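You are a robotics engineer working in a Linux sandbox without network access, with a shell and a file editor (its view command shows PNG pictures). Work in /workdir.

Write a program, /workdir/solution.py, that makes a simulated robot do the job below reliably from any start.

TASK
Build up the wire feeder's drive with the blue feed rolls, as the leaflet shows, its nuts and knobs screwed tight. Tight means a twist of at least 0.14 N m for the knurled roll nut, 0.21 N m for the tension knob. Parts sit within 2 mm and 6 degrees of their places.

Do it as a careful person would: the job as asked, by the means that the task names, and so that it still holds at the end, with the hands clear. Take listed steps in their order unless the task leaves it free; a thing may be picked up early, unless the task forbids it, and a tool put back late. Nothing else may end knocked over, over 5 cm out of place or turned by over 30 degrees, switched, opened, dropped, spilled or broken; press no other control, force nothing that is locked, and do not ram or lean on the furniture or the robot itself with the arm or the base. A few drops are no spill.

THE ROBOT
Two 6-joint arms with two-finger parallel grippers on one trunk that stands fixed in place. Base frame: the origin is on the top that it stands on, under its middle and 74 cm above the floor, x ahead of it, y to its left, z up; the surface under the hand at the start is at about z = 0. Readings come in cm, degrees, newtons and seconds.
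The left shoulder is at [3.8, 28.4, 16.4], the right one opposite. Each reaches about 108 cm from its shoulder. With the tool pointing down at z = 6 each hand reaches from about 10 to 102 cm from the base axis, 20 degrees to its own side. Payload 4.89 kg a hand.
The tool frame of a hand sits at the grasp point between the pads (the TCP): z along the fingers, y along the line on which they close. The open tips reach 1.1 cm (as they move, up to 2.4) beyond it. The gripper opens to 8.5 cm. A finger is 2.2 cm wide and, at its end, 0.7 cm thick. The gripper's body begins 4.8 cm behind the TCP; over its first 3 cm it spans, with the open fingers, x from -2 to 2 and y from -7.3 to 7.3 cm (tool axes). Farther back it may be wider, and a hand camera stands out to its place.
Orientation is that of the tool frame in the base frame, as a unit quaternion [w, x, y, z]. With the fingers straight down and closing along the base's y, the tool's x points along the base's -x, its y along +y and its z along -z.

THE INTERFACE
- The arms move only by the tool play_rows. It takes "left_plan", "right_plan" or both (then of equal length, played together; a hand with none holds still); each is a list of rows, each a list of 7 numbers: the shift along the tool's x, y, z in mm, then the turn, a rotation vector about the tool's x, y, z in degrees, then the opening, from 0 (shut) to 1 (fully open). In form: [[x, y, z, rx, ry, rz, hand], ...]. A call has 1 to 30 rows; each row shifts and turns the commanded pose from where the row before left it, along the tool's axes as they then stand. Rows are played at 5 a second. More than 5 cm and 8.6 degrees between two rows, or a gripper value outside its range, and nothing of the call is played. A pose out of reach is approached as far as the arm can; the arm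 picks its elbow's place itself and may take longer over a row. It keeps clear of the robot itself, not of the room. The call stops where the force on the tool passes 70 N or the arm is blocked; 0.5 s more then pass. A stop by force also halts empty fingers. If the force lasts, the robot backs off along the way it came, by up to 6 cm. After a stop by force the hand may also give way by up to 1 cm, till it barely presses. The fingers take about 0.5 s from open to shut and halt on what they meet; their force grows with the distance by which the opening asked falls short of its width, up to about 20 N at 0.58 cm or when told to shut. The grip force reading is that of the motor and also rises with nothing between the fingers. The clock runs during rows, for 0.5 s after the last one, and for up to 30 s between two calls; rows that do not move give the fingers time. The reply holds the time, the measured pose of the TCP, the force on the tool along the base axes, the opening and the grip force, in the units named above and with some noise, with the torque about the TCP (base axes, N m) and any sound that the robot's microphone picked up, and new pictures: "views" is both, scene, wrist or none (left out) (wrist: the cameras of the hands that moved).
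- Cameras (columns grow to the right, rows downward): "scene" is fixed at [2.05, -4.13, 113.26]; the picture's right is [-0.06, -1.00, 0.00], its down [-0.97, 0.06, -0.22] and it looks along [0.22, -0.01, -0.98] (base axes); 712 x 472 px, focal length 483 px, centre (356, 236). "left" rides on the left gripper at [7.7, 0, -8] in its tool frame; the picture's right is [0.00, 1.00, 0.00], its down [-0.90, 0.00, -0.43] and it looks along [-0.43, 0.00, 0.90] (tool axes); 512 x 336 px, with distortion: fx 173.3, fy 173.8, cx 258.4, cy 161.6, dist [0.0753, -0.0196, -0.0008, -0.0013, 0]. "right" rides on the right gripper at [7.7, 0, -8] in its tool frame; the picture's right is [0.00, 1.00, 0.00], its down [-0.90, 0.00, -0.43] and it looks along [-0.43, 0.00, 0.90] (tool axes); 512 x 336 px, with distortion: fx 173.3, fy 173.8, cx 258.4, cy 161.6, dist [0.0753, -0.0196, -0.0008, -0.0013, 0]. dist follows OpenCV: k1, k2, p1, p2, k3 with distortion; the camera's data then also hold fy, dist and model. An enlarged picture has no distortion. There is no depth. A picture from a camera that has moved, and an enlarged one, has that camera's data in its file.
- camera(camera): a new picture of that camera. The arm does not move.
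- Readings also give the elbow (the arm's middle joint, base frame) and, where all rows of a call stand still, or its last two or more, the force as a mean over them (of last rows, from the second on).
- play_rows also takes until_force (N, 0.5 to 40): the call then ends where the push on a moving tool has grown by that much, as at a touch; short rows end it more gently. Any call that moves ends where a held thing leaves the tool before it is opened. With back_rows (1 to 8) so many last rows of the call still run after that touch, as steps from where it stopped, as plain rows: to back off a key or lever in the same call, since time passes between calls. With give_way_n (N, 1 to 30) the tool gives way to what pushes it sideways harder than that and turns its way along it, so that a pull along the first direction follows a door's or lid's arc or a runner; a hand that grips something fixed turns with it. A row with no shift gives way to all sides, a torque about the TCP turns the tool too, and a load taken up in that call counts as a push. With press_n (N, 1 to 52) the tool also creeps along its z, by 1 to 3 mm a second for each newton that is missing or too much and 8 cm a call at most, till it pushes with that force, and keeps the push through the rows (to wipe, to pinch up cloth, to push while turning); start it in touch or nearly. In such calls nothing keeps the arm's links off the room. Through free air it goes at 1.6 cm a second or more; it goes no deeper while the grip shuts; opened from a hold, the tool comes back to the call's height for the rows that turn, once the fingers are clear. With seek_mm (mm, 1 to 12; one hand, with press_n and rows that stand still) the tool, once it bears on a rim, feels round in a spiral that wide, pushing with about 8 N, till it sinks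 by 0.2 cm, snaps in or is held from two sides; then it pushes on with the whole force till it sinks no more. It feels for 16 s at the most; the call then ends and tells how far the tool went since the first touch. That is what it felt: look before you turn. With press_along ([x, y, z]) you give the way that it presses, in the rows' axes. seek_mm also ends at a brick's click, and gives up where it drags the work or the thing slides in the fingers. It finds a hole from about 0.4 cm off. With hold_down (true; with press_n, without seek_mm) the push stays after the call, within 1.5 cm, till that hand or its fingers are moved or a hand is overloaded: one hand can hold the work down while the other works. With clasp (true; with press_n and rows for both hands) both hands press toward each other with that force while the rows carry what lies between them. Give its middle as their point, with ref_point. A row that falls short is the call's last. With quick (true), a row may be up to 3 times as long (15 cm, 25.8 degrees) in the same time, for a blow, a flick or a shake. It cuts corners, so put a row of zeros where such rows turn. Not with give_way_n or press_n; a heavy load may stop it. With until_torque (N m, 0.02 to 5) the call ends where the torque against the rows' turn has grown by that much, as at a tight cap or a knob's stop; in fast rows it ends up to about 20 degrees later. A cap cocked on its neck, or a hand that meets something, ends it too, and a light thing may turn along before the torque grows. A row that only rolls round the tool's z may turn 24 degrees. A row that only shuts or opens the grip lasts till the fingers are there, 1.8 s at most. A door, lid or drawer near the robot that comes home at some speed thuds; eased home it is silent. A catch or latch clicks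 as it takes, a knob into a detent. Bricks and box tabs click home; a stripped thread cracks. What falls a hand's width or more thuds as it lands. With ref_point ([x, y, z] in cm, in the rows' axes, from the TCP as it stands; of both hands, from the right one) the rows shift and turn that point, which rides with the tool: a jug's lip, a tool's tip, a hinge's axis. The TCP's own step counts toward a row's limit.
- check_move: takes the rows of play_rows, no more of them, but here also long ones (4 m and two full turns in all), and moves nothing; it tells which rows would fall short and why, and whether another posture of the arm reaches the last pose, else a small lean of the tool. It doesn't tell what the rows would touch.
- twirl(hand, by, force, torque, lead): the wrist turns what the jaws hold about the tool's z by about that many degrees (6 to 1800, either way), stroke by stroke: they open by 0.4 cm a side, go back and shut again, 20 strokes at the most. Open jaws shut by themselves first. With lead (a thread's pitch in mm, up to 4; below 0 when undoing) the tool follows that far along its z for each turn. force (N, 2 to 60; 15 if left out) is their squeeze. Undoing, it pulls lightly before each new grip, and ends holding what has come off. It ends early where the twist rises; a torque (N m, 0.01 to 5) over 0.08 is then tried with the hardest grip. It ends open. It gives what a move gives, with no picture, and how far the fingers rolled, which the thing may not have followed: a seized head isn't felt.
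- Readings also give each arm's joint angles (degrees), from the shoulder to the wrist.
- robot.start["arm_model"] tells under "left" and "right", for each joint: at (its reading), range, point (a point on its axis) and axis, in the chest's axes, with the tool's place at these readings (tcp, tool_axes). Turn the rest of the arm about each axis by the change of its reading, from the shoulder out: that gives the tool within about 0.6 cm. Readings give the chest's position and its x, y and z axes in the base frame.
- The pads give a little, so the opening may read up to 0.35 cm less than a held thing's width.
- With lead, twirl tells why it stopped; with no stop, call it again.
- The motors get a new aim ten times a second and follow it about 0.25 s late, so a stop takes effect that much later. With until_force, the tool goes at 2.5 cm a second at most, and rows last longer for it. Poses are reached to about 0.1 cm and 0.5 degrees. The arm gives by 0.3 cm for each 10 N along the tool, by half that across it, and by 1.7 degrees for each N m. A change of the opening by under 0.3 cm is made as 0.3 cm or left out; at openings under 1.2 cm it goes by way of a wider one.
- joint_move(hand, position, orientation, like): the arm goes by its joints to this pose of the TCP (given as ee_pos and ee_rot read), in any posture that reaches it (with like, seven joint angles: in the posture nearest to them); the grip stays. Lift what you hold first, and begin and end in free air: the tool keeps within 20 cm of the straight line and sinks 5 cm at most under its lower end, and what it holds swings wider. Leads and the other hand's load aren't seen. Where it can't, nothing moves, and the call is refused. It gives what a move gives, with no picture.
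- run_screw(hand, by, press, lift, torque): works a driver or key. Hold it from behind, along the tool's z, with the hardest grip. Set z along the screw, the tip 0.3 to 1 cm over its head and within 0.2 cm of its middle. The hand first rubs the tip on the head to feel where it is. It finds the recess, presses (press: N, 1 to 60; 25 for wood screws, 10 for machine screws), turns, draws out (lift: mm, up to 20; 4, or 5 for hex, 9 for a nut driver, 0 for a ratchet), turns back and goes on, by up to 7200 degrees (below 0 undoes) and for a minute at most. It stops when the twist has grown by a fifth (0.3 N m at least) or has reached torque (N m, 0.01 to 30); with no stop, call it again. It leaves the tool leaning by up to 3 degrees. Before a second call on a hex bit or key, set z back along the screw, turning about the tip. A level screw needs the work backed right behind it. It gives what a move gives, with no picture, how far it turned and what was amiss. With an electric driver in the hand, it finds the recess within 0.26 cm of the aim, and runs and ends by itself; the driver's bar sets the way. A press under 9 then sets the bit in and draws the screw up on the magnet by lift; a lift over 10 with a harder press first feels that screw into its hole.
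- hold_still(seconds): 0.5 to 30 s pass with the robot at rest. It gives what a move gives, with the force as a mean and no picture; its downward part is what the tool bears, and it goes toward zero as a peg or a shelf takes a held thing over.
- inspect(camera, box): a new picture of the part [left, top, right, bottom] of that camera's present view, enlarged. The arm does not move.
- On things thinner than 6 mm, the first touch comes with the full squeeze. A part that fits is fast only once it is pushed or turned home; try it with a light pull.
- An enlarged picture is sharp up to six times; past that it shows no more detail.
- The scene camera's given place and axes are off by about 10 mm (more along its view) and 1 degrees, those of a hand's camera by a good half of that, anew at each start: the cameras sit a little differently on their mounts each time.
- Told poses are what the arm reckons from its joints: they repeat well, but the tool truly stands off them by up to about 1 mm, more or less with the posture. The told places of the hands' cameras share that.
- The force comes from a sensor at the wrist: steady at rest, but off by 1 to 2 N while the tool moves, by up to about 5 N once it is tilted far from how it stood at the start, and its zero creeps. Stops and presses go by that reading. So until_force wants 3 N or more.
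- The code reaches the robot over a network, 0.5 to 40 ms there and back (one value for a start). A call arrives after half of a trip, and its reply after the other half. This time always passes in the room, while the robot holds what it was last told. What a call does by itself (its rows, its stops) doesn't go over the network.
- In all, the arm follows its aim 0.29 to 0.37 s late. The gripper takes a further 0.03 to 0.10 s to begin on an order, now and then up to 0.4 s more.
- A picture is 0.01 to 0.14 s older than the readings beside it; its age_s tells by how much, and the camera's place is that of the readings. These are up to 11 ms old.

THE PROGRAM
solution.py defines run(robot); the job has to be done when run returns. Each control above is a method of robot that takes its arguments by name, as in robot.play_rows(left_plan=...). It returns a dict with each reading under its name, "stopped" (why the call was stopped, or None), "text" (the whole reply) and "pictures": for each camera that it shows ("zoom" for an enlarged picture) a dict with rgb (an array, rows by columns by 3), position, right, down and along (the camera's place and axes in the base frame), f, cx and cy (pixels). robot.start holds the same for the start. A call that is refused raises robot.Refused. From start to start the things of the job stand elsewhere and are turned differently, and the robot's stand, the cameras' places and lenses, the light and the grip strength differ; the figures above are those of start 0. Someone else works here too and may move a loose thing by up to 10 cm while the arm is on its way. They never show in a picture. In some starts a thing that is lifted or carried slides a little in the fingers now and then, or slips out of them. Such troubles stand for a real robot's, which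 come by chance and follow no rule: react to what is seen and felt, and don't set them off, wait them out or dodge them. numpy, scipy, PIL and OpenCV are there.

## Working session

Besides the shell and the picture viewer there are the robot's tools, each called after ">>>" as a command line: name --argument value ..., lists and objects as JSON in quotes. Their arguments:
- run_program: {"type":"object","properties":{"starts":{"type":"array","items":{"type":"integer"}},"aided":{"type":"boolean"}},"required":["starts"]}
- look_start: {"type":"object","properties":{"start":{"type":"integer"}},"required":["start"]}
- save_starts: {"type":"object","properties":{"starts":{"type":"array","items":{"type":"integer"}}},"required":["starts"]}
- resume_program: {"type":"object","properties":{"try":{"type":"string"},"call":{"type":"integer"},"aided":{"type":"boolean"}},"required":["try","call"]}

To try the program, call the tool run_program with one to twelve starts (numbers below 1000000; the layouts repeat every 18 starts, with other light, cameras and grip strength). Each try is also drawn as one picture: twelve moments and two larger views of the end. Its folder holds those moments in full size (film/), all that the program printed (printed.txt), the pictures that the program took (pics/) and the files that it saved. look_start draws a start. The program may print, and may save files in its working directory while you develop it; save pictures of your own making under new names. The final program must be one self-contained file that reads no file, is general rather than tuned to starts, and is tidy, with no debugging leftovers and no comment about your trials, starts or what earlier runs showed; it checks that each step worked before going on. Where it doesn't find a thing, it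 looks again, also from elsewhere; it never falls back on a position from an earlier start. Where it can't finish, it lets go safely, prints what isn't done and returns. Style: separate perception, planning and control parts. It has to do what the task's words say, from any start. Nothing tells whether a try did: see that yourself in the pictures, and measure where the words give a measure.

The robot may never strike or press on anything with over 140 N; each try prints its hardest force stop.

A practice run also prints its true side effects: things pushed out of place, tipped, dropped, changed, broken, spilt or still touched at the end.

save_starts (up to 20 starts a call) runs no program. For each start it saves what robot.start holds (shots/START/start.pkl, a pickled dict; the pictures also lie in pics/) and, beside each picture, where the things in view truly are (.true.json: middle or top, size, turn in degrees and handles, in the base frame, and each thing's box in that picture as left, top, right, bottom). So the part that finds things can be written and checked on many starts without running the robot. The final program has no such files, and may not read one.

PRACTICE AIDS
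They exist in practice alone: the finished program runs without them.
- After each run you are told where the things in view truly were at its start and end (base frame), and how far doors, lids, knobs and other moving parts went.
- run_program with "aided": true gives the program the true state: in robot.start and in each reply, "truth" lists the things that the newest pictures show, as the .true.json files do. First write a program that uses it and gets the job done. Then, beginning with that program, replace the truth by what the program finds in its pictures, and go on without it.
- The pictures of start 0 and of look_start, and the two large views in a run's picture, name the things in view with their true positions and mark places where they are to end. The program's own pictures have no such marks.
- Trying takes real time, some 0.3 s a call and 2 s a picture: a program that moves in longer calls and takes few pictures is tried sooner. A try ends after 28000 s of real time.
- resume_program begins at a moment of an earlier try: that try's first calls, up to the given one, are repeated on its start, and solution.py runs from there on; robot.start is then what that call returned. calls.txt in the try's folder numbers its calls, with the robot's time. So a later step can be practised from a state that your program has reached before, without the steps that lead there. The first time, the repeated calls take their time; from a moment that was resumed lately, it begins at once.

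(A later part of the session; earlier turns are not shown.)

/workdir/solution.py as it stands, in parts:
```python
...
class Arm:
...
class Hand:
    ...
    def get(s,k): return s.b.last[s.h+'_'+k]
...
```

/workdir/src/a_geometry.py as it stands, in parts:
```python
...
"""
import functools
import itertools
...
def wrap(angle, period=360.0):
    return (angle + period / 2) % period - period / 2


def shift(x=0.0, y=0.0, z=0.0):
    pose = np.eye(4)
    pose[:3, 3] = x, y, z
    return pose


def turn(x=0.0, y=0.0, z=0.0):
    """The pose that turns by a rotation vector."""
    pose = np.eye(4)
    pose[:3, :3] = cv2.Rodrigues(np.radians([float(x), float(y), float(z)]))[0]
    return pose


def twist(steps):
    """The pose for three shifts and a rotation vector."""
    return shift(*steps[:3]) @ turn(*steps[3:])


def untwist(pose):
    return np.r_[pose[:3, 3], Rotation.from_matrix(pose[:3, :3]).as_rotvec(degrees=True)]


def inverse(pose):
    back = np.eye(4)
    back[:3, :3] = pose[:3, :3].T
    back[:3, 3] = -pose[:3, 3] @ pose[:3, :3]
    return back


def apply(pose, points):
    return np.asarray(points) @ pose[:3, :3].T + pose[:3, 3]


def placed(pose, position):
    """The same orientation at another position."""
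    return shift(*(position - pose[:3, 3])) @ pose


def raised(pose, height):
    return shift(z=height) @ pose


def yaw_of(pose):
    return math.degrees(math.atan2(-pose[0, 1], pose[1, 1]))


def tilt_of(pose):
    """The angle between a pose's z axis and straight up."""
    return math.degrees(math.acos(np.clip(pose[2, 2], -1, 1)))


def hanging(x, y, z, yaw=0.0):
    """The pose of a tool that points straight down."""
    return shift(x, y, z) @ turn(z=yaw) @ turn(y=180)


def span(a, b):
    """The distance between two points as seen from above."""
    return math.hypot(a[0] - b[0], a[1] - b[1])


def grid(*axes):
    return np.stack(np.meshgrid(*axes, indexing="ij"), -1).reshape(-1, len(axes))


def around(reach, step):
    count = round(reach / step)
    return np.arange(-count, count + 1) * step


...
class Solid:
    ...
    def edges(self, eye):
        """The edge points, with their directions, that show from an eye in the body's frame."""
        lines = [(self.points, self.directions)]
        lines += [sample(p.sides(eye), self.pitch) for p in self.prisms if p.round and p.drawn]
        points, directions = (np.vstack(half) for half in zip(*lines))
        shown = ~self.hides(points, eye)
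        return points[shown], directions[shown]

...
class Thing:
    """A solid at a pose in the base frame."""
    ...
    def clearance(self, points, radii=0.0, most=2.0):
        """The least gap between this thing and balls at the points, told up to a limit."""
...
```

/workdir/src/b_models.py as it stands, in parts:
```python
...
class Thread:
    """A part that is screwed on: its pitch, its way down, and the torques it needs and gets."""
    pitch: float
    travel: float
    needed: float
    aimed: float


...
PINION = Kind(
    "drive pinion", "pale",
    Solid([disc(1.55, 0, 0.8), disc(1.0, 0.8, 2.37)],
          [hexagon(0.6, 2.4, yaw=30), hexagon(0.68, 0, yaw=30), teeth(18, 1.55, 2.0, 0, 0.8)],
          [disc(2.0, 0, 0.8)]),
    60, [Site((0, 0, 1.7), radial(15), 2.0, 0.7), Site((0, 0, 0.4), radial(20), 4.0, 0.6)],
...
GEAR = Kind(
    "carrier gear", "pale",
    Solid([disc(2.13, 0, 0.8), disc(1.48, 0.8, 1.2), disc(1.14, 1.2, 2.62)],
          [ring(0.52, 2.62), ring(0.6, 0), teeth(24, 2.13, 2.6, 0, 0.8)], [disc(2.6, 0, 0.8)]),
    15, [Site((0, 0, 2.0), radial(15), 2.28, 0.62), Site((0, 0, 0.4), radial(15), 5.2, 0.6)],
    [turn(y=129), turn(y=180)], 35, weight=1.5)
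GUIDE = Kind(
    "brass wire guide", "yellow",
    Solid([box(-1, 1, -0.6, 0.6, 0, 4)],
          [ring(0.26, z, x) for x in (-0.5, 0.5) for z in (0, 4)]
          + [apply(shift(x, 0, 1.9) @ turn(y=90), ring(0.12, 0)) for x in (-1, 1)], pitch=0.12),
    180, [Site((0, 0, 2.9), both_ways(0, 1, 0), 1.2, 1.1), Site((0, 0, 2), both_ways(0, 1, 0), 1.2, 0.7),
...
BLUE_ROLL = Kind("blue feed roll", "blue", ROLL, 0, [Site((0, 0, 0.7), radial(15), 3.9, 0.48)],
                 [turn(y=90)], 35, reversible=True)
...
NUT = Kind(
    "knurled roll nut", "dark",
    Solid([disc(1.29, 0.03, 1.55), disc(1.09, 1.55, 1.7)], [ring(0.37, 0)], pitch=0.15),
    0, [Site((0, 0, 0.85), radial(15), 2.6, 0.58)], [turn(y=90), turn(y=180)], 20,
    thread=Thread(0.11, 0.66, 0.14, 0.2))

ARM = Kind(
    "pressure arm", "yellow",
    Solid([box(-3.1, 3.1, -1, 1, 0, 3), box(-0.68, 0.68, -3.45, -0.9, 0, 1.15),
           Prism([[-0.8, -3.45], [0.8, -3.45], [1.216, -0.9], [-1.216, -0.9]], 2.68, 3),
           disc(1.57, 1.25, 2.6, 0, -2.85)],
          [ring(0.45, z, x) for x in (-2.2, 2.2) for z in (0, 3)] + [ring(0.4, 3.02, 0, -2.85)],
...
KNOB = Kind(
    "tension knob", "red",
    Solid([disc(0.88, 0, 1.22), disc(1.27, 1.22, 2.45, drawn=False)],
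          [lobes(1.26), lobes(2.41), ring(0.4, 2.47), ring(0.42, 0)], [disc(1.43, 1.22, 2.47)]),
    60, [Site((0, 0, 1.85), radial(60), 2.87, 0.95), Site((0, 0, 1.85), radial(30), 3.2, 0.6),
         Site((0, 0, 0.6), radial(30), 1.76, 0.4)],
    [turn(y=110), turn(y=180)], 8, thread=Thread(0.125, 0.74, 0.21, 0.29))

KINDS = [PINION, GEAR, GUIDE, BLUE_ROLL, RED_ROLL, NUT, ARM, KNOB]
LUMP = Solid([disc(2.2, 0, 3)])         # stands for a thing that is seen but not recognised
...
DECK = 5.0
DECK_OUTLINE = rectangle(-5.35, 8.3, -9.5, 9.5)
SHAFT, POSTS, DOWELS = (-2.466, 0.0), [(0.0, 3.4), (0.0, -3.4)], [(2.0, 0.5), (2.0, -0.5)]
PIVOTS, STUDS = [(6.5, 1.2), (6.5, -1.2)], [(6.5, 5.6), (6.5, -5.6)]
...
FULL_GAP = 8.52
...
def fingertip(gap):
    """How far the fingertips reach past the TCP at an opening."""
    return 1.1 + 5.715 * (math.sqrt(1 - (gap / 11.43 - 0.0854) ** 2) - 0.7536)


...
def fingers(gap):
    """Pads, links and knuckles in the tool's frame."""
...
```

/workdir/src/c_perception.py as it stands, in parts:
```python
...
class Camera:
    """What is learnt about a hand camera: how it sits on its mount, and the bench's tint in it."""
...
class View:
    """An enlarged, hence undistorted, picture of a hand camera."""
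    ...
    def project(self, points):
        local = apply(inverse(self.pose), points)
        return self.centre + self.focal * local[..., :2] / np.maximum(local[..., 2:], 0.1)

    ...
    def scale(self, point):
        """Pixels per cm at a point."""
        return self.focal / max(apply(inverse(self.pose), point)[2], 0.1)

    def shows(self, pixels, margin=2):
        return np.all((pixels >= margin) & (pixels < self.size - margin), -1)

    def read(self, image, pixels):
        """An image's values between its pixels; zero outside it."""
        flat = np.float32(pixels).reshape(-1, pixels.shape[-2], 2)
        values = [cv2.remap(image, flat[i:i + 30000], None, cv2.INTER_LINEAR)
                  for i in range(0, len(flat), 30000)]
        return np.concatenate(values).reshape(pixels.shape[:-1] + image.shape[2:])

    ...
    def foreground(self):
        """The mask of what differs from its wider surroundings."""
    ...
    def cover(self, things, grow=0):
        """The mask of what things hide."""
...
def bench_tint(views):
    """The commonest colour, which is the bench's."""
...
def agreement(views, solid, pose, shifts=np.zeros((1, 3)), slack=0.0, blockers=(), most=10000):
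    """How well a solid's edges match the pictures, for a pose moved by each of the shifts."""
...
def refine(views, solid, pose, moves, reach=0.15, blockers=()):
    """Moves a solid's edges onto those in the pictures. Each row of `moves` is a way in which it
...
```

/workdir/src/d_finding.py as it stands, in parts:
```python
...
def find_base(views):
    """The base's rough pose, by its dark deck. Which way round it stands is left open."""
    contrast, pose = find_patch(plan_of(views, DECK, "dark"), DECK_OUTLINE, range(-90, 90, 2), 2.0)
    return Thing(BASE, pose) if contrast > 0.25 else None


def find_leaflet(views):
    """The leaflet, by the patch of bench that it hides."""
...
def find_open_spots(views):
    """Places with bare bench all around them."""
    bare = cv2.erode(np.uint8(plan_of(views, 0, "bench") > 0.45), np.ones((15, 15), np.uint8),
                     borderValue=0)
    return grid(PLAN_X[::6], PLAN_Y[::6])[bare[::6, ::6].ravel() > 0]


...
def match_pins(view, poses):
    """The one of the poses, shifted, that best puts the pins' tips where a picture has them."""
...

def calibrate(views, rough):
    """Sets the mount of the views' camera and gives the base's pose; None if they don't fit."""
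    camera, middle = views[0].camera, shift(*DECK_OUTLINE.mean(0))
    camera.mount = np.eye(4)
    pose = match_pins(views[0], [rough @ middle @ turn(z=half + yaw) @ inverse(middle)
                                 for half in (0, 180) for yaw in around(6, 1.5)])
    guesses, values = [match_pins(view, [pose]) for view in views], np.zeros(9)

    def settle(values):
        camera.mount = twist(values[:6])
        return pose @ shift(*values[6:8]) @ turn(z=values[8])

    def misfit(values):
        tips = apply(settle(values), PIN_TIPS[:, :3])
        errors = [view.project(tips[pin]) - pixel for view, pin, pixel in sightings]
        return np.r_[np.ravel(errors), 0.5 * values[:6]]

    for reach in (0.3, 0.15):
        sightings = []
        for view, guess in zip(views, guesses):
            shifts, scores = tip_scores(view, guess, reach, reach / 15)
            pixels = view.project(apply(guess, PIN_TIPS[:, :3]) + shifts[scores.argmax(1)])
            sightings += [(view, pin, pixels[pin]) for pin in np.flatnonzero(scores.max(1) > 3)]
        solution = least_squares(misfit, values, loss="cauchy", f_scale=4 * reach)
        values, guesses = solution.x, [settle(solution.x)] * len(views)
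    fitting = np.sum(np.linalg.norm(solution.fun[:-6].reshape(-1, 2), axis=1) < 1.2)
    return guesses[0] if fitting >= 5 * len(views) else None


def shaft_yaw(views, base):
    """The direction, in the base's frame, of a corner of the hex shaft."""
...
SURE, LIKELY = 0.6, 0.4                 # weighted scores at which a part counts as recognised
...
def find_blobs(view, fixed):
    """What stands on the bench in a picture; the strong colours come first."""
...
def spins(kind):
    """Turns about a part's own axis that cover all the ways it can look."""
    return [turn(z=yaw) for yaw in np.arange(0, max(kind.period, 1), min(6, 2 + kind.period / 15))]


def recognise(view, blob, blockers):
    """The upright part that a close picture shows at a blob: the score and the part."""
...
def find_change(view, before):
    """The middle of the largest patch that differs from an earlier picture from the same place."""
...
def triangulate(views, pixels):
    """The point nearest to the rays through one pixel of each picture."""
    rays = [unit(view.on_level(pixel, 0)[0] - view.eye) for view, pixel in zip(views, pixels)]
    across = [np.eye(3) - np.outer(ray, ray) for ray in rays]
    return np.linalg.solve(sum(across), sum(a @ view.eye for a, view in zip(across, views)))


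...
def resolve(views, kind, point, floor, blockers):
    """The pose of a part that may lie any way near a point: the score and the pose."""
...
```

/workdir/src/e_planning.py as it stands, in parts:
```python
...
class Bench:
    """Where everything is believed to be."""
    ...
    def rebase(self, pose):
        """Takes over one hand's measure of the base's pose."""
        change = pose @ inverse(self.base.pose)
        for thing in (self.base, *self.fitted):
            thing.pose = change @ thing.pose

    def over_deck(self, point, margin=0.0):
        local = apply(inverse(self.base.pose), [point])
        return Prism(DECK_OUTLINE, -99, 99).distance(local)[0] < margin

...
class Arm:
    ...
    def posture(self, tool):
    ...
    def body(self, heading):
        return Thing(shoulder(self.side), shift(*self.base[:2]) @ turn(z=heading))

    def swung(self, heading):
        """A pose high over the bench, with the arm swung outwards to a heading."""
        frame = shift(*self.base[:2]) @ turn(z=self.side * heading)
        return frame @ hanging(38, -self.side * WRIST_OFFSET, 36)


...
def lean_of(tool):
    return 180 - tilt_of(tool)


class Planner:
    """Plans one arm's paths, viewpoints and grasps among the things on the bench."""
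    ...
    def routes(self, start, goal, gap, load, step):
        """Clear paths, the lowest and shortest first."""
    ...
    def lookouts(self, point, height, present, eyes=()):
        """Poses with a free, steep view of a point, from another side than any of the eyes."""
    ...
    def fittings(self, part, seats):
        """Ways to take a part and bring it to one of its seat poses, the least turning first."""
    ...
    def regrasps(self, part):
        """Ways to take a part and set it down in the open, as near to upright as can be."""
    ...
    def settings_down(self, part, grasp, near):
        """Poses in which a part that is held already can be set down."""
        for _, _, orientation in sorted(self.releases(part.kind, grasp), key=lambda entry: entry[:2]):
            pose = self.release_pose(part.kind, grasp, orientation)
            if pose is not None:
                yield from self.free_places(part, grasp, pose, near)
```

```bash
cd /workdir; cat > src/f_control.py <<'EOF'


# ======================================================================================
# Control
# ======================================================================================

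PARKED, READY = 150, 20                 # headings of an arm that is out of the way, and at work
STROKE, STROKE_START = 300, 150         # the wrist's roll in screwing
STILL = np.zeros(6)


class Mishap(Exception):
    """Something went wrong that another try may mend."""


class NoWay(Mishap):
    """No clear path or grasp was found; nothing has moved."""


class Dropped(Mishap):
    """The part left the fingers."""


class Failure(Exception):
    """The job cannot go on."""


class Link:
    """The robot, and its latest readings."""

    def __init__(self, robot):
        self.robot, self.readings = robot, robot.start


@dataclass
class Load:
    """A part in the hand: its pose in the tool's frame, and the same as the camera has it."""
    kind: Kind
    grasp: Grasp
    pose: np.ndarray
    pictured: np.ndarray = None


def rows_along(start, poses, step):
    """The shifts and turns, each in the tool's axes, that lead through poses."""
    rows = []
    for pose in poses:
        first, spin = start, untwist(inverse(start) @ pose)[3:]
        course = pose[:3, 3] - first[:3, 3]
        count = math.ceil(max(np.linalg.norm(course) / step, np.linalg.norm(spin) / (ROW_TURN + 0.3), 1e-6))
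        for share in np.arange(1, count + 1) / count:
            here = placed(first @ turn(*share * spin), first[:3, 3] + share * course)
            rows.append(untwist(inverse(start) @ here))
            start = here
    return rows


class Hand:
    """One arm with its gripper and camera."""

    def __init__(self, link, side, bench):
        self.link, self.side, self.bench = link, side, bench
        self.arm = Arm(np.add(link.readings["arm_model"][side]["point"][0], link.readings["chest position"]))
        self.planner, self.camera = Planner(self.arm, bench), Camera()
        self.aim, self.opening, self.load = self.pose, FULL_GAP, None
        self.base_pose = None

    def reading(self, name):
        return self.link.readings[f"{self.side}_{name}"]

    @property
    def pose(self):
        pose = shift(*self.reading("ee_pos"))
        pose[:3, :3] = Rotation.from_quat(np.roll(self.reading("ee_rot"), -1)).as_matrix()
        return pose

    @property
    def gap(self):
        return self.reading("finger_gap")

    # ---- moving ----

    def plan(self, rows):
        return {f"{self.side}_plan": [[*map(float, row * [10, 10, 10, 1, 1, 1]), float(self.opening / FULL_GAP)]
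                                      for row in rows]}

    def play(self, rows, trust=0.5, **options):
        """Plays rows and tells why they were stopped, if so. The aim, which is the pose commanded
        so far, is drawn towards the measured pose by a share, the trust."""
        for first in range(0, len(rows), 30):
            batch = rows[first:first + 30]
            reply = self.link.readings = self.link.robot.play_rows(**self.plan(batch), **options)
            for row in batch:
                self.aim = self.aim @ twist(row)
            share = 1.0 if reply["stopped"] or "press_n" in options else trust
            self.aim = self.aim @ twist(share * untwist(inverse(self.aim) @ self.pose))
            if self.load and (self.gap < 0.6 * self.load.grasp.site.width
                              or "left the tool" in (reply["stopped"] or "")):
                raise Dropped(f"the {self.load.kind.name} left the fingers")
            if reply["stopped"]:
                return reply["stopped"]
        return None

    def move(self, *poses, step=4.5, **options):
        """Moves through poses in free air."""
        stopped = self.play(rows_along(self.aim, poses, step), **options)
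        if stopped or np.linalg.norm(self.pose[:3, 3] - poses[-1][:3, 3]) > 0.6:
            raise Mishap(stopped or "the arm fell short")

    def in_reach(self, poses):
        rows = [untwist(inverse(a) @ b) for a, b in zip([self.aim, *poses], poses)]
        try:
            return "fall short" not in self.link.robot.check_move(**self.plan(rows))["text"]
        except self.link.robot.Refused:
            return False

    def travel(self, goal, opening=None, onward=()):
        """Goes to a pose around the things in the way, if it and those onward can be reached."""
        if self.load:
            gap, load, step = self.load.grasp.site.width, apply(self.load.pose, self.load.kind.skin), 2.5
        else:
            gap, load, step = max(self.gap, opening or 0), None, 4.5
        for path in itertools.islice(self.planner.routes(self.aim, goal, gap, load, step), 2):
            if self.in_reach([*path[:-2][::1 + len(path) // 24], *path[-2:], *onward]):
                if path[0][2, 3] > self.aim[2, 3] + 0.5:
                    self.move(path[0], step=step)
                self.opening = opening or self.opening
                return self.move(*path[1:], step=step + 0.3)
        raise NoWay("no clear path")

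    def rise(self, height):
        """Goes straight up by a height, or as far as it can."""
        self.play(rows_along(self.aim, [raised(self.aim, min(height, 1.0))], 0.5)
                  + rows_along(raised(self.aim, min(height, 1.0)), [raised(self.aim, height)], 3.0), trust=0.8)

    def swing(self, heading):
        """Swings the raised arm outwards or inwards to a heading."""
        present = self.arm.heading(self.aim) * self.arm.side
        if present < 90:
            present = min(max(present, -10), 50)
            self.travel(self.arm.swung(present), FULL_GAP)
        headings = np.linspace(present, heading, 2 + int(abs(heading - present) / 15))
        self.move(*map(self.arm.swung, headings))

    def grip(self, opening):
        self.opening = opening
        self.play([STILL], trust=0)

    def feel(self, rows=()):
        """Plays rows, rests, and gives the force and the torque on the tool."""
        self.play([*rows, STILL, STILL, STILL], trust=0)
        return np.array(self.reading("contact_force")), np.array(self.reading("moment"))

    def touch(self, goal, force=8, step=0.2):
        """Goes slowly towards a pose and tells whether it met something on the way."""
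        return bool(self.play(rows_along(self.aim, [goal], step), trust=0, until_force=force))

    # ---- seeing ----

    def snap(self, window):
        box = [int(round(edge)) for edge in window]
        picture = self.link.robot.inspect(camera=self.side, box=box)["pictures"]["zoom"]
        return View(picture, self.camera, [Thing(fingers(round(max(self.gap, 0), 1)), self.pose)])

    def view(self, point, radius):
        """An enlarged picture that shows a radius around a point, as far as the camera sees it."""
        local = CAMERA_AXES @ (apply(inverse(self.pose), point) - CAMERA_PLACE)
        slope = local[:2] / local[2]
        pixel = CENTRE + FOCAL * slope * (1 + 0.06 * min(slope @ slope, 2))
        half = FRAME / FRAME[1] * np.clip(FOCAL * radius / local[2], 28, 115)
        pixel = np.clip(pixel, half, FRAME - half)
        return self.snap([*(pixel - half), *(pixel + half)])

    def look_at(self, point, height, eyes=()):
        """Goes to a place from which a point shows."""
        for tool in itertools.islice(self.planner.lookouts(point, height, self.aim, eyes), 12):
            try:
                return self.travel(tool, FULL_GAP)
            except NoWay:
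                continue
        raise NoWay("no place to look from")

    def picture_load(self, start, reach):
        """Where a picture has the held part, in the tool's frame, and that picture."""
        solid, tool = self.load.kind.solid, self.pose
        view = self.view(apply(tool @ start, solid.middle), solid.size + 0.8)
        shifts = grid(around(reach, 0.1), [0], around(reach, 0.1)) @ tool[:3, :3].T
        _, pose = best_fit([view], solid, [tool @ start], shifts, FREE, slack=0.05)
        return inverse(tool) @ pose, view

    def slide(self):
        """How far the held part has moved in the fingers, as the camera sees it."""
        load, tool = self.load, self.pose
        now, view = self.picture_load(load.pictured, 1.0)
        points, normals = view.edges(load.kind.solid, tool @ load.pictured)
        moved = view.project(apply(tool @ now, points)) - view.project(apply(tool @ load.pictured, points))
        return np.percentile(np.abs(np.sum(moved * normals, 1)), 90) / view.scale(tool[:3, 3])

    # ---- handling parts ----

    def take(self, part, grasp, sights):
        """Closes on a part after a last look at it from just above, and lifts it a little."""
        kind, width, tool = part.kind, grasp.site.width, part.pose @ grasp.tool
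        self.travel(tool @ shift(z=-HOVER), width + OPENING_MARGIN, [tool])
        self.bench.loose.remove(part)
        view = self.view(part.middle, part.solid.size + 0.8)
        standing = tilt_of(part.pose) < 0.1
        blockers = [self.bench.base, *self.bench.fitted]
        pose = refine([*sights, view], part.solid, part.pose, FLAT if standing else FREE, 0.15, blockers)
        if agreement([view], part.solid, pose, slack=0.03, blockers=blockers)[0] * kind.weight < 0.7 * LIKELY:
            raise Mishap(f"the {kind.name} is no longer where it was")
        tool = pose @ grasp.tool
        self.move(tool @ shift(z=-2), until_force=8)
        self.move(tool @ shift(z=-0.6), until_force=8)
        self.move(tool, step=0.3, until_force=8)
        self.grip(0)
        hold = inverse(self.pose) @ pose
        hold = shift(y=-apply(hold, grasp.site.point)[1]) @ hold
        if not width - 0.4 < self.gap < width + 0.15:
            self.grip(min(FULL_GAP, max(width, self.gap) + OPENING_MARGIN))
            raise Mishap(f"the fingers did not close on the {kind.name}")
        self.load = Load(kind, grasp, hold)
        self.load.pictured = self.picture_load(hold, 0.1)[0]
        self.rise(1.5)

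    def let_go(self, margin):
        """Opens the fingers and draws them back along themselves."""
        self.load = None
        self.grip(min(FULL_GAP, max(self.gap, 0) + margin))
        self.play(rows_along(self.aim, [self.aim @ shift(z=-1)], 0.4))
        self.play(rows_along(self.aim, [self.aim @ shift(z=-3)], 1.5))

    def set_down(self, goal):
        """Sets the held part down on the bench."""
        tool = goal @ self.load.grasp.tool
        self.travel(raised(tool, 2.0), onward=[tool])
        if self.touch(raised(tool, -0.3), 4):
            self.play(rows_along(self.aim, [raised(self.aim, 0.03)], 0.2), trust=0)
        self.let_go(OPENING_MARGIN)

    def push_home(self, tool):
        """Lowers the held part onto its pin, and tells whether it has come down to its seat."""
        def home():
            return self.pose[2, 3] - tool[2, 3] < 0.15

        self.touch(raised(tool, -0.2))
        self.play([STILL] * 3, press_n=10)
        rocking = [np.array([0, 0, 0, 0, 0, 2.0 * way]) for way in (1, 1, 1, -1, -1, -1, -1, -1, -1, 1, 1, 1)]
        for rows, options in 2 * (([STILL] * 3, {"seek_mm": 3}), (rocking, {})):
            if not home():
                self.play(rows, press_n=10, **options)
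        return home()

    # ---- screwing ----

    def roll(self):
        return self.arm.posture(self.pose).roll

    def stroke(self, thread):
        """Turns along the thread as far as the wrist goes; tells whether the twist rose."""
        count = int(min(STROKE, self.roll() + STROKE_START + 6) / 12)
        row = np.array([0, 0, thread.pitch / 30, 0, 0, 12])
        return bool(self.play([row] * count, trust=0, until_torque=0.08))

    def start_thread(self, tool, seek):
        """Sets the held part on its thread and turns it in; tells whether it holds a light pull."""
        self.touch(raised(tool, -0.3), 5, 0.1)
        self.play([STILL] * 3, press_n=8, **({"seek_mm": 2.5} if seek else {}))
        self.play([np.array([0, 0, 0.08, 0, 0, 0])], trust=0)
        self.stroke(self.load.kind.thread)
        self.feel([np.array([0, 0, -0.15, 0, 0, 0])])
        rest = self.aim
        fast = self.touch(raised(rest, 0.7), 5, 0.07)
        if fast:
            self.play(rows_along(self.aim, [rest], 0.1), trust=0)
        return fast

    def take_again(self, kind, centre):
        """Lets go of a threaded part, rolls back and grips it anew; gives the torque's zero."""
        self.grip(2 * np.linalg.norm(kind.solid.points[:, :2], axis=1).max() + 0.65)
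        back = 60 * int((STROKE_START + 12 - self.roll()) / 60)
        goal = hanging(*centre, yaw_of(self.pose) + back)
        self.play([np.array([0, 0, 0, 0, 0, -20.0])] * (back // 20), trust=0.3)
        self.move(goal)
        zero = self.feel()[1][2]
        self.grip(0)
        if self.gap < kind.sites[0].width - 0.4:
            raise Dropped(f"the {kind.name} is no longer on its thread")
        return zero

    def tighten(self, thread, zero):
        """Turns on in small steps and gives the most twist that was felt at rest."""
        most, idle = 0.0, 0
        while most < thread.aimed and idle < 10 and self.roll() > 3 - ROLL_LIMIT:
            felt = self.feel([np.array([0, 0, 0, 0, 0, 3.0])])[1][2] - zero
            most, idle = max(most, felt), 0 if felt > most + 0.005 else idle + 1
        return most

    def screw_tight(self, kind, seat):
        """Screws a part that has caught its thread down to its seat; gives the twist reached."""
        self.load, thread, most = None, kind.thread, 0.0
        centre = apply(seat, [0, 0, thread.tips + fingertip(kind.sites[0].width)])
        for _ in range(16):
            zero = self.take_again(kind, centre)
            if self.stroke(thread):
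                most = max(most, self.tighten(thread, zero))
                if most > 1.25 * thread.needed:
                    break
        self.let_go(RELEASE_MARGIN + 0.3 * (kind is KNOB))
        return most
EOF
cat > src/g_job.py <<'EOF'


# ======================================================================================
# The job
# ======================================================================================

ATTEMPTS = 12
WIDE = [85, 0, 427, 224]


@dataclass
class Step:
    kind: Kind
    seat: np.ndarray                    # in the base's frame
    pin_top: float

    @property
    def entry(self):
        return self.pin_top - self.seat[2, 3]


def meshing_yaw(pinion_yaw, post):
    """The turn at which a gear on a post meets the pinion's teeth with its gaps."""
    towards = math.degrees(math.atan2(post[1] - SHAFT[1], post[0] - SHAFT[0]))
    return towards + 180 - wrap(pinion_yaw - towards, 20) * 18 / 24 + 7.5


def leaflet_steps():
    def at(place, z, yaw=0.0):
        return shift(*place, z) @ turn(z=yaw)

    return ([Step(PINION, at(SHAFT, DECK), 7.6)]
            + [Step(GEAR, at(post, DECK), 8.45) for post in POSTS]
            + [Step(GUIDE, at(np.mean(DOWELS, 0), DECK, 90), 6.11)]
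            + [Step(BLUE_ROLL, at(post, 6.2), 8.45) for post in POSTS]
            + [Step(NUT, at(post, 7.7), 8.45) for post in POSTS]
            + [Step(ARM, at(np.mean(pins, 0), DECK, -90), 8.82) for pins in zip(PIVOTS, STUDS)]
            + [Step(KNOB, at(stud, 8.0), 8.82) for stud in STUDS])


class Scout:
    """Moves the cameras about to keep the picture of the bench up to date."""

    def __init__(self, robot):
        self.bench, link = Bench(), Link(robot)
        self.hands = [Hand(link, side, self.bench) for side in ("right", "left")]
        self.hand, self.shaft = None, None
        self.novel = []                 # things that have turned up since a part was last taken
        self.before = {}                # each hand's pictures of the base since the last step

    def use(self, hand):
        """Brings one hand to work, with the other out of its way."""
        if hand is not self.hand:
            if self.hand:
                self.hand.swing(PARKED)
                self.bench.robot[self.hand.side] = self.hand.arm.body(PARKED * self.hand.arm.side)
            self.bench.robot.pop(hand.side, None)
            self.hand = hand
            if hand.arm.heading(hand.aim) * hand.arm.side > 90:
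                hand.swing(READY)
            if hand.base_pose is not None:
                self.bench.rebase(hand.base_pose)

    def get_bearings(self):
        for hand in self.hands:
            hand.rise(max(0.1, 36 - hand.aim[2, 3]))
        self.hand, views = self.hands[1], []
        for hand in self.hands:
            self.use(hand)
            for nudge in (0, 4, -4):
                views += self.survey(nudge)
                self.bench.base = self.bench.base or find_base(views)
                self.bench.leaflet = find_leaflet(views)
                self.bench.open_spots = find_open_spots(views)
                self.forget_false_things()
                if self.bench.base and self.bench.leaflet and self.measure_base():
                    break
                self.bench.base = self.bench.base if self.hands[0].base_pose is not None else None
            else:
                raise Failure("the feeder's base and the leaflet were not both made out")

    def forget_false_things(self):
        self.bench.loose = [thing for thing in self.bench.loose if all(
            other.clearance(thing.middle[None]) > 0.3 for other in self.bench.fixed)]

    def survey(self, nudge=0):
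        """Scans the bench from above, and gives the wide pictures."""
        hand, side, views = self.hand, self.hand.arm.side, []
        for x, y, yaw in ((28, -2, 0), (27, -30, 0), (22, -18, -170), (46, 2, 0), (46, 33, 0)):
            try:
                hand.travel(hanging(x + nudge, side * (y + nudge), 34, side * yaw), FULL_GAP)
            except NoWay:
                continue
            views.append(hand.snap(WIDE))
            if hand.camera.tint is None:
                hand.camera.tint = bench_tint(views)
            self.scan(views[-1])
        return views

    def measure_base(self):
        """Calibrates the present hand's camera on the base, and tells whether that worked."""
        hand, rough, views, shaft_views = self.hand, self.bench.base.pose, [], []
        centre = apply(rough, [1.5, 0, 8])
        heading = hand.arm.heading(hanging(*centre))
        for roll, behind, z in ((-135, 0, 16), (-90, 6, 14), (-30, 0, 16), (30, 6, 14), (90, 0, 16), (135, 6, 14)):
            hand.travel(hanging(*centre[:2], z, heading + roll) @ shift(-behind), FULL_GAP)
            views.append(hand.view(centre, 8))
            if behind and self.shaft is None and len(views) > 1:
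                shaft_views.append(hand.view(apply(match_pins(views[0], half_turns(rough)), [*SHAFT, 7.4]), 1))
        hand.base_pose = calibrate(views, rough)
        if hand.base_pose is not None:
            self.bench.rebase(hand.base_pose)
            if self.shaft is None:
                self.shaft = shaft_yaw(shaft_views, hand.base_pose)
        return hand.base_pose is not None

    def scan(self, wide, focus=None):
        """Updates the loose things from a picture. New things, and those near a focus, are
        recognised in close pictures, which are given by thing."""
        bench, seen, sights = self.bench, [], {}
        for blob in find_blobs(wide, bench.fixed):
            if wide.cover(seen, 3)[int(blob.pixel[1]), int(blob.pixel[0])]:
                continue
            known = next((thing for thing in bench.loose if thing not in seen and thing.kind
                          and blob.colour == thing.kind.colour and span(thing.middle, blob.point) < 2), None)
            if known and (focus is None or span(blob.point, focus) > 11):
                seen.append(known)
                continue
            view = self.hand.view(blob.point, 4.6 if blob.colour == "yellow" else 3.8)
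            score, thing = recognise(view, blob, bench.fixed)
            if score < LIKELY:
                thing = Thing(LUMP, shift(*blob.point[:2]))
            earlier = [other for other in bench.loose if other not in seen
                       and span(other.middle, thing.middle) < 2.4]
            if thing.kind is None and any(other.kind for other in earlier) and focus is None:
                continue
            if not earlier or any(other in self.novel for other in earlier):
                self.novel.append(thing)
            bench.loose = [other for other in bench.loose if other not in earlier] + [thing]
            seen.append(thing)
            sights[thing] = view
        hidden = wide.cover([*bench.fixed, *wide.blockers, *seen], 2)
        for thing in [thing for thing in bench.loose if thing not in seen]:
            shown = wide.cover([thing])
            if (wide.shows(wide.project(thing.middle), 12) and hidden[shown].mean() < 0.4
                    and wide.foreground[shown & ~hidden].mean() < 0.12):
                bench.loose.remove(thing)
        self.novel = [thing for thing in self.novel if thing in bench.loose]
        return sights

    def scan_around(self, point, radius, height, eyes=()):
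        self.hand.look_at(point, height, eyes)
        return self.scan(self.hand.view(point, radius), point)

    def searches(self, point):
        """Looks ever farther afield, and yields after each look."""
        eyes = []
        for radius, height in ((12, 16), (22, 26), (22, 26), (22, 22)):
            with contextlib.suppress(NoWay):
                self.scan_around(np.r_[point[:2], 1.0], radius, height, eyes if radius > 12 else ())
                eyes.append(apply(self.hand.pose, CAMERA_PLACE))
                yield
        for nudge in (0, 4):
            for hand in sorted(self.hands, key=lambda hand: hand is not self.hand):
                self.use(hand)
                self.survey(nudge)
                yield

    def effort(self, hand, point, shunned):
        distance = span(point, hand.arm.base)
        return (30 * (distance < 27) + 35 * (distance > 86) + 200 * (distance > 100) + distance / 10
                + 6 * (hand is not self.hand) + 45 * shunned.count(hand))

    def use_for(self, point, shunned):
        self.use(min(self.hands, key=lambda hand: self.effort(hand, point, shunned)))

    def find_standing(self, kind, seat, shunned):
        """Finds a part of a kind that stands on the bench; gives it and its close pictures."""
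        def cost(thing):
            return min(self.effort(hand, thing.middle, shunned) for hand in self.hands) + span(thing.middle, seat) / 3

        point, searches = seat, None
        for _ in range(16):
            options = [thing for thing in self.bench.loose if thing.kind is kind]
            if not options:
                searches = searches or self.searches(point)
                if next(searches, "spent") == "spent":
                    break
                continue
            point = min(options, key=cost).middle
            self.use_for(point, shunned)
            self.watch_base_once()
            for thing, view in self.scan_around(point, 11, 13).items():
                if thing.kind is kind and span(thing.middle, point) < 3:
                    return thing, [view]
        raise Failure(f"no {kind.name} was found")

    def find_fallen(self, kind, point, shunned):
        """Finds a part that has fallen, or been let go, near a point, however it lies."""
        places = []
        if self.bench.over_deck(point, 14) and self.hand in self.before:
            views = self.watch_base()
            pixels = [find_change(*pair) for pair in zip(views, self.before[self.hand])]
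            pairs = [(view, pixel) for view, pixel in zip(views, pixels) if pixel is not None]
            if len(pairs) > 1 and self.bench.over_deck(triangulate(*zip(*pairs)), 1.0):
                places.append(triangulate(*zip(*pairs)))
        for _ in itertools.chain([None], self.searches(point)):
            while places or self.novel:
                self.novel.sort(key=lambda thing: -span(thing.middle, point))
                found = self.examine(kind, places.pop() if places else self.novel.pop().middle, shunned)
                if found:
                    return found
        raise Failure(f"the {kind.name} was not found again")

    def examine(self, kind, point, shunned):
        """Looks at a place from three sides for a part; gives it and the pictures, or None."""
        self.use_for(point, shunned)
        floor = DECK if self.bench.over_deck(point, 0.5) and point[2] > 3.5 else 0.0
        views = []
        for _ in range(3):
            with contextlib.suppress(NoWay):
                self.hand.look_at(point, 13 + floor, [view.eye for view in views])
                views.append(self.hand.view(point, kind.solid.size + 1.8))
        if views:
            score, pose = resolve(views, kind, point, floor, [self.bench.base, *self.bench.fitted])
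            if score > LIKELY:
                part = Thing(kind.solid, pose, kind)
                self.bench.loose = [thing for thing in self.bench.loose if span(thing.middle, part.middle) > 1.5
                                    and (thing.kind and thing not in self.novel
                                         or part.clearance(thing.middle[None]) > 0.8)] + [part]
                return part, views
        return None

    def watch_base(self, detail=None):
        """Pictures of the whole deck from three set places, and close ones of a detail if given."""
        base, views, close = self.bench.base.pose, [], []
        places = [(5, 6), (5, -6), (13, 0)]
        for x, y in places:
            self.hand.travel(base @ hanging(x, y, 19), FULL_GAP)
            views.append(self.hand.view(apply(base, [1.5, 0, DECK]), 10.5))
            if detail is not None:
                close.append(self.hand.view(detail, 4))
        return views if detail is None else (views, close)

    def watch_base_once(self):
        if self.hand not in self.before:
            self.before[self.hand] = self.watch_base()


class Fitter:
    """Carries out the leaflet's steps."""

    def __init__(self, robot):
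        self.scout = Scout(robot)
        self.bench, self.steps = self.scout.bench, leaflet_steps()

    @property
    def hand(self):
        return self.scout.hand

    def work(self):
        self.scout.get_bearings()
        while self.steps:
            self.carry_out(self.steps[0])
            self.steps.pop(0)

    def seat_of(self, step):
        """The pose in which a step's part is to end."""
        base, yaw = self.bench.base.pose, 0.0
        if step.kind is PINION:
            yaw = self.scout.shaft - 30
        elif step.kind is GEAR:
            yaw = meshing_yaw(yaw_of(inverse(base) @ self.bench.fitted[0].pose), step.seat[:2, 3])
        return base @ step.seat @ turn(z=yaw)

    def carry_out(self, step):
        """Fits one part, finding it and turning it over again as often as that takes."""
        kind, last_seen, shunned = step.kind, None, []
        for _ in range(ATTEMPTS):
            try:
                if last_seen is None:
                    part, sights = self.scout.find_standing(kind, self.seat_of(step)[:3, 3], shunned)
                else:
                    part, sights = self.scout.find_fallen(kind, last_seen, shunned)
                    self.scout.novel = [part]
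                    last_seen = part.middle
                handling = self.take(part, sights, step)
                self.scout.novel, last_seen, shunned = [], handling.goal[:3, 3], []
                if not handling.fits:
                    self.hand.set_down(handling.goal)
                elif self.fit(step, handling.goal) and self.confirm(step):
                    return
            except Mishap as mishap:
                print(f"{kind.name}: {mishap}")
                shunned += [self.hand] * isinstance(mishap, NoWay)
                last_seen = self.recover(mishap, last_seen)
                if (isinstance(mishap, Dropped) and not kind.thread
                        and span(last_seen, self.seat_of(step)[:3, 3]) < 4 and self.confirm(step)):
                    return
            if self.hand.load:
                last_seen = self.set_aside()
        raise Failure(f"the {kind.name} could not be fitted")

    def take(self, part, sights, step):
        """Takes a part in the best way that the arm can, and gives that way."""
        planner, kind, seat = self.hand.planner, step.kind, self.seat_of(step)

        def seats(grasp):
            if not kind.thread:
                return [seat @ turn(z=yaw) for yaw in range(0, 360, kind.period or 15)]
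            spare = STROKE_START - self.hand.arm.posture(seat @ grasp.tool).roll
            return [raised(seat, kind.thread.travel) @ turn(z=spare)]

        for handlings in (planner.fittings(part, seats), planner.regrasps(part)):
            for handling in itertools.islice(handlings, 10):
                with contextlib.suppress(NoWay):
                    self.hand.take(part, handling.grasp, sights)
                    return handling
        raise NoWay("no way to take it")

    def fit(self, step, goal):
        """Brings the held part to its seat and lets go; tells whether it got there."""
        hand, thread = self.hand, step.kind.thread
        tool = goal @ inverse(hand.load.pose)
        above = raised(tool, step.pin_top - goal[2, 3])
        hand.travel(raised(above, 1.0))
        if hand.slide() > 0.08:
            raise Mishap("it has slid in the fingers")
        for attempt in range(3):
            hand.move(raised(above, 0.6))
            hand.move(raised(above, 0.25))
            if hand.start_thread(tool, attempt > 0) if thread else hand.push_home(tool):
                break
            hand.rise(above[2, 3] + 1.0 - hand.aim[2, 3])
            hand.travel(raised(above, 1.0))
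            if not thread:
                return False
        else:
            return False
        if not thread:
            hand.let_go(RELEASE_MARGIN)
        elif hand.screw_tight(step.kind, self.seat_of(step)) < thread.needed:
            raise Failure(f"the {step.kind.name} is not tight")
        return True

    def confirm(self, step):
        """Looks whether a step's part sits on its seat, and counts it as fitted if so."""
        kind, seat, bench = step.kind, self.seat_of(step), self.bench
        views, close = self.scout.watch_base(apply(seat, kind.solid.middle))
        poses = [seat @ spin for spin in spins(kind)] if kind.round else [seat]
        shifts = grid(around(0.1, 0.1), around(0.1, 0.1), around(1.0, 0.1))
        score, pose = best_fit(close, kind.solid, poses, shifts, UPRIGHT, [bench.base, *bench.fitted], 0.04)
        if score * kind.weight < LIKELY or np.linalg.norm(pose[:3, 3] - seat[:3, 3]) > 0.2:
            return False
        bench.fitted.append(Thing(kind.solid, placed(pose, seat[:3, 3]), kind))
        self.scout.before = {self.hand: views}
        return True

    def recover(self, mishap, last_seen):
        """Frees the hand after a mishap; gives the place where the part may now lie any way."""
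        hand = self.hand
        if isinstance(mishap, Dropped):
            last_seen, hand.load, self.scout.novel = hand.pose[:3, 3], None, []
            hand.grip(min(FULL_GAP, hand.gap + 0.8))
        if not isinstance(mishap, NoWay):
            hand.rise(4)
        return last_seen

    def set_aside(self):
        """Sets the held part down in the open, and gives the place."""
        hand, load = self.hand, self.hand.load
        part = Thing(load.kind.solid, hand.pose @ load.pose, load.kind)
        try:
            for goal in itertools.islice(hand.planner.settings_down(part, load.grasp, hand.aim), 12):
                with contextlib.suppress(NoWay):
                    hand.set_down(goal)
                    return goal[:3, 3]
        except Dropped as mishap:
            return self.recover(mishap, None)
        raise Failure(f"there is no place to set the {load.kind.name} down")

    def withdraw(self):
        """Leaves the hands empty and clear."""
        if self.hand:
            with contextlib.suppress(Mishap, Failure):
                if self.hand.load:
                    self.set_aside()
            with contextlib.suppress(Mishap):
                self.hand.swing(READY)


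def run(robot):
    fitter = Fitter(robot)
    try:
        fitter.work()
    except (Failure, Mishap, robot.Refused) as reason:
        print(f"Stopped: {reason}. Not fitted: {', '.join(step.kind.name for step in fitter.steps)}.")
    else:
        print("The drive is built up.")
    fitter.withdraw()
EOF
python3 - <<'EOF'
p='src/a_geometry.py'; s=open(p).read()
s=s.replace("import functools","import contextlib\nimport functools")
open(p,'w').write(s)
p='src/b_models.py'; s=open(p).read()
s=s.replace('''    """A part that is screwed on: its pitch, its way down, and the torques it needs and gets."""
    pitch: float
    travel: float
''','''    """A part that is screwed on: its pitch, its way down, how high over its seat the fingertips
    are kept, and the torques that it needs and gets."""
    pitch: float
    travel: float
    tips: float
''')
s=s.replace("Thread(0.11, 0.66, 0.14, 0.2)","Thread(0.11, 0.66, 0.8, 0.14, 0.2)").replace("Thread(0.125, 0.74, 0.21, 0.29)","Thread(0.125, 0.74, 1.15, 0.21, 0.29)")
open(p,'w').write(s)
p='src/d_finding.py'; s=open(p).read()
s=s.replace('''def calibrate(views, rough):''','''def half_turns(rough):
    """The poses that the base may have, given that of its deck's outline."""
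    middle = shift(*DECK_OUTLINE.mean(0))
    return [rough @ middle @ turn(z=half + yaw) @ inverse(middle) for half in (0, 180) for yaw in around(6, 2)]


def calibrate(views, rough):''')
s=s.replace('''    camera, middle = views[0].camera, shift(*DECK_OUTLINE.mean(0))
    camera.mount = np.eye(4)
    pose = match_pins(views[0], [rough @ middle @ turn(z=half + yaw) @ inverse(middle)
                                 for half in (0, 180) for yaw in around(6, 1.5)])
''','''    camera = views[0].camera
    camera.mount = np.eye(4)
    pose = match_pins(views[0], half_turns(rough))
''')
open(p,'w').write(s)
EOF
cat > dev/build.py <<'EOF'
import glob,sys
s=''.join(open(f).read() for f in sorted(glob.glob('/workdir/src/[a-z]_*.py')))
for x in sys.argv[1:]: s+='\n\n'+open('/workdir/dev/'+x+'.py').read()
compile(s,'solution.py','exec'); open('/workdir/solution.py','w').write(s); print(s.count('\n'),'lines')
EOF
cat > dev/hooks.py <<'EOF'
import time, pickle, traceback
np.set_printoptions(precision=2, suppress=True, linewidth=220)
LOGF=open('log.txt','w'); STATE=dict(n=0,truth={},t0=time.process_time(),link=None); DUMP=[]
def log(*a):
    t=STATE['link'].readings['time_s'] if STATE['link'] else 0
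    print('[c%d t%.0f cpu%.0f]'%(STATE['n'],t,time.process_time()-STATE['t0']),*a,file=LOGF,flush=True)
class Proxy:
    def __init__(s,r): s._r=r; s.start=r.start; s.Refused=r.Refused
    def __getattr__(s,k):
        f=getattr(s._r,k)
        def g(**kw):
            out=f(**kw); STATE['n']+=1
            if out.get('pictures') and 'truth' in out: STATE['truth']=out['truth']
            if k=='check_move' and 'fall short' in out['text']: log('  check:',out['text'][:170])
            if k=='play_rows':
                x=' | '.join(x for x in out['text'].split('\n') if not x.startswith(('left_','right_','chest','time_s','left joints','right joints','stopped in','truth')))
                st=out['stopped'] or ''
                if x or st and 'as much as was asked' not in st and 'torque grew' not in st: log('  >>',st[:130],x[:200])
            return out
        return g
def nearest(kind,p):
    T=[t for t in STATE['truth'] if kind is None or t['name']==kind.name]
    return min(T,key=lambda t:np.linalg.norm(np.array(t['centre'])-p),default=None)
def err(kind,pose):
    m=apply(pose,kind.solid.middle); t=nearest(kind,m)
    s='%s at %s tilt %.0f yaw %.1f'%(kind.name,m,tilt_of(pose),yaw_of(pose))
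    if t: s+=' | true d%s tilt %s yaw %s'%(m-t['centre'],t['tilt'],t['yaw'])
    return s
def pack(v): return dict(rgb=v.rgb,told=v.told,focal=v.focal,centre=v.centre,mount=v.camera.mount,tint=v.camera.tint,block=[(b.pose) for b in v.blockers],gap=2*abs(v.blockers[0].solid.prisms[1].outline[:,1]).min(),n=STATE['n'])
def after(owner,name,fn):
    g=globals(); f=getattr(owner,name) if owner else g[name]
    def w(*a,**k):
        r=f(*a,**k); fn(r,*a,**k); return r
    setattr(owner,name,w) if owner else g.__setitem__(name,w)
def before(owner,name,fn):
    f=getattr(owner,name)
    def w(*a,**k):
        fn(*a,**k); return f(*a,**k)
    setattr(owner,name,w)
def _rec(r,view,blob,bl):
    t=nearest(None,blob.point); d=t and span(t['centre'],blob.point)
    good=t and r[1] and t['name']==r[1].kind.name and d<2.5
    log('  rec' if good else '  REC?',blob.colour,blob.point[:2],'%.2f'%r[0],r[1] and r[1].kind.name,(r[1].middle-t['centre'])[:2] if good else (t and (t['name'],round(d,1),t['tilt'])),'px/cm %.0f'%view.scale(blob.point))
    DUMP.append(('rec',pack(view),blob.colour,blob.point,t))
after(None,'recognise',_rec)
after(None,'calibrate',lambda r,v,ro:(log('cal',r is not None and (r[:2,3],round(yaw_of(r),2)),untwist(v[0].camera.mount)),DUMP.append(('cal',[pack(x) for x in v],ro))))
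after(None,'shaft_yaw',lambda r,v,b:(log('shaft',round(r,1)),DUMP.append(('shaft',[pack(x) for x in v],b))))
after(None,'find_leaflet',lambda r,v:log('leaflet',r and r.pose[:2,3]))
after(None,'resolve',lambda r,v,k,p,fl,bl:(log('resolve %.2f'%r[0],p,err(k,r[1])),DUMP.append(('resolve',[pack(x) for x in v],k.name,p,fl,[(b.kind and b.kind.name,b.pose) for b in bl],nearest(k,p),r))))
after(None,'find_change',lambda r,v,b:(log('  change',r),DUMP.append(('change',pack(v),pack(b)))))
before(Fitter,'carry_out',lambda s,st:log('=== STEP',st.kind.name))
before(Scout,'use',lambda s,h:h is not s.hand and log('use',h.side))
before(Hand,'take',lambda s,p,g,v:log('take',err(p.kind,p.pose),'lean %.0f'%lean_of(p.pose@g.tool),'site',p.kind.sites.index(g.site),'cost %.0f'%g.cost))
after(Hand,'take',lambda r,s,p,g,v:log('  held gap',s.gap,'F',s.reading('gripper_force'),'hold-nominal',untwist(s.load.pose@g.tool),'pictured',untwist(shift(*-apply(s.load.pose,p.solid.middle))@s.load.pictured@inverse(s.load.pose)@shift(*apply(s.load.pose,p.solid.middle)))))
after(Hand,'picture_load',lambda r,s,st,re:DUMP.append(('load',pack(r[1]),s.load.kind.name,s.pose,st,re,nearest(s.load.kind,s.pose[:3,3]))))
after(Hand,'slide',lambda r,s:log('  slide %.3f'%r,err(s.load.kind,s.pose@s.load.pose)))
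after(Hand,'push_home',lambda r,s,t:log('  home',r,s.pose[:3,3]-t[:3,3],'F',s.reading('contact_force')))
after(Hand,'start_thread',lambda r,s,t,k:log('  thread',r,s.pose[:3,3]-t[:3,3],'F',s.reading('contact_force')))
after(Hand,'stroke',lambda r,s,t:r and log('  stroke stop roll %.0f'%s.roll(),'z %.2f'%s.pose[2,3]))
after(Hand,'tighten',lambda r,s,t,z:log('  tighten %.2f zero %.2f'%(r,z),'roll %.0f'%s.roll()))
before(Hand,'set_down',lambda s,g:log('set_down',g[:3,3],'tilt %.0f'%tilt_of(g),'lean %.0f'%lean_of(g@s.load.grasp.tool)))
before(Fitter,'recover',lambda s,m,l:log('MISHAP',type(m).__name__,m,s.hand.pose[:3,3],'gap',s.hand.gap))
_bf=best_fit
def best_fit(views,solid,poses,shifts,moves,*a,**k):
    r=_bf(views,solid,poses,shifts,moves,*a,**k)
    if moves is UPRIGHT:
        kind=[x for x in KINDS if x.solid is solid][0]
        log('  confirm %.2f'%(r[0]*kind.weight),r[1][:3,3]-poses[0][:3,3],err(kind,r[1])); DUMP.append(('confirm',[pack(x) for x in views],kind.name,r[1],[(b.kind and b.kind.name,b.pose) for b in a[0]]))
    return r
_init=Link.__init__
def _i(s,r): _init(s,r); STATE['link']=s
Link.__init__=_i
def _map(r,s):
    log('MAP',[(t.kind.name.split()[0][:4]+t.kind.name.split()[-1][:4] if t.kind else 'LUMP',*np.round(t.middle[:2]).astype(int).tolist()) for t in s.bench.loose])
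after(Scout,'get_bearings',_map)
_run=run
def run(robot):
    try: _run(Proxy(robot))
    except Exception: log(traceback.format_exc()); print(traceback.format_exc()[-900:])
    log('END'); pickle.dump(DUMP,open('dump.pkl','wb'))
EOF
python3 dev/build.py hooks
```

```text
2063 lines
```

>>> run_program --starts '[1]' --aided true

```text
start 1: the program ran to its end; ended at 962 s after 842 calls; force stops 0; side effects: none; picture: runs/022_start1/film.png
truly, at the start (base frame, cm): drive pinion middle [37.0, 44.5, 1.2], turned 77.0 degrees; brass wire guide middle [23.0, -16.6, 2.0], turned 103.0 degrees; blue feed roll middle [41.4, 23.1, 0.7], turned -77.0 degrees; pressure arm middle [43.2, -3.5, 1.5], turned -34.0 degrees; blue feed roll middle [14.1, -25.1, 0.7], turned 76.0 degrees; pressure arm middle [32.7, -25.0, 1.5], turned -96.0 degrees; knurled roll nut middle [20.8, 45.8, 0.9], turned 164.0 degrees; tension knob middle [44.0, 46.3, 1.3], turned 77.0 degrees; knurled roll nut middle [56.8, -12.8, 0.9], turned -73.0 degrees; tension knob middle [50.3, -30.7, 1.3], turned -103.0 degrees; feeder leaflet middle [61.5, 17.2, 13.3], turned -89.0 degrees; red feed roll middle [33.5, 37.5, 0.7], turned -90.0 degrees; red feed roll middle [33.5, -17.5, 0.7], turned -90.0 degrees
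truly, at the end (base frame, cm): drive pinion middle [26.6, 10.0, 6.2], turned 90.0 degrees; brass wire guide middle [31.0, 10.0, 7.0], turned 90.0 degrees; carrier gear middle [29.0, 6.6, 6.3], turned 25.0 degrees; blue feed roll middle [29.1, 13.4, 6.9], turned -33.0 degrees; pressure arm middle [43.2, -3.5, 1.5], turned -34.0 degrees; carrier gear middle [29.0, 13.4, 6.3], turned -160.0 degrees; blue feed roll middle [29.1, 6.6, 6.9], turned 78.0 degrees; pressure arm middle [32.7, -25.0, 1.5], turned -96.0 degrees; knurled roll nut middle [29.0, 6.6, 8.6], turned 156.0 degrees; tension knob middle [44.0, 46.3, 1.3], turned 77.0 degrees; knurled roll nut middle [29.0, 13.4, 8.6], turned -62.0 degrees; tension knob middle [50.3, -30.7, 1.3], turned -103.0 degrees; red feed roll middle [33.5, 37.5, 0.7], turned -90.0 degrees; feeder leaflet middle [61.5, 17.2, 13.3], turned -89.0 degrees
knurled roll nut: the knurled roll nut is no longer where it was
Stopped: no pressure arm was found. Not fitted: pressure arm, pressure arm, tension knob, tension knob.
```

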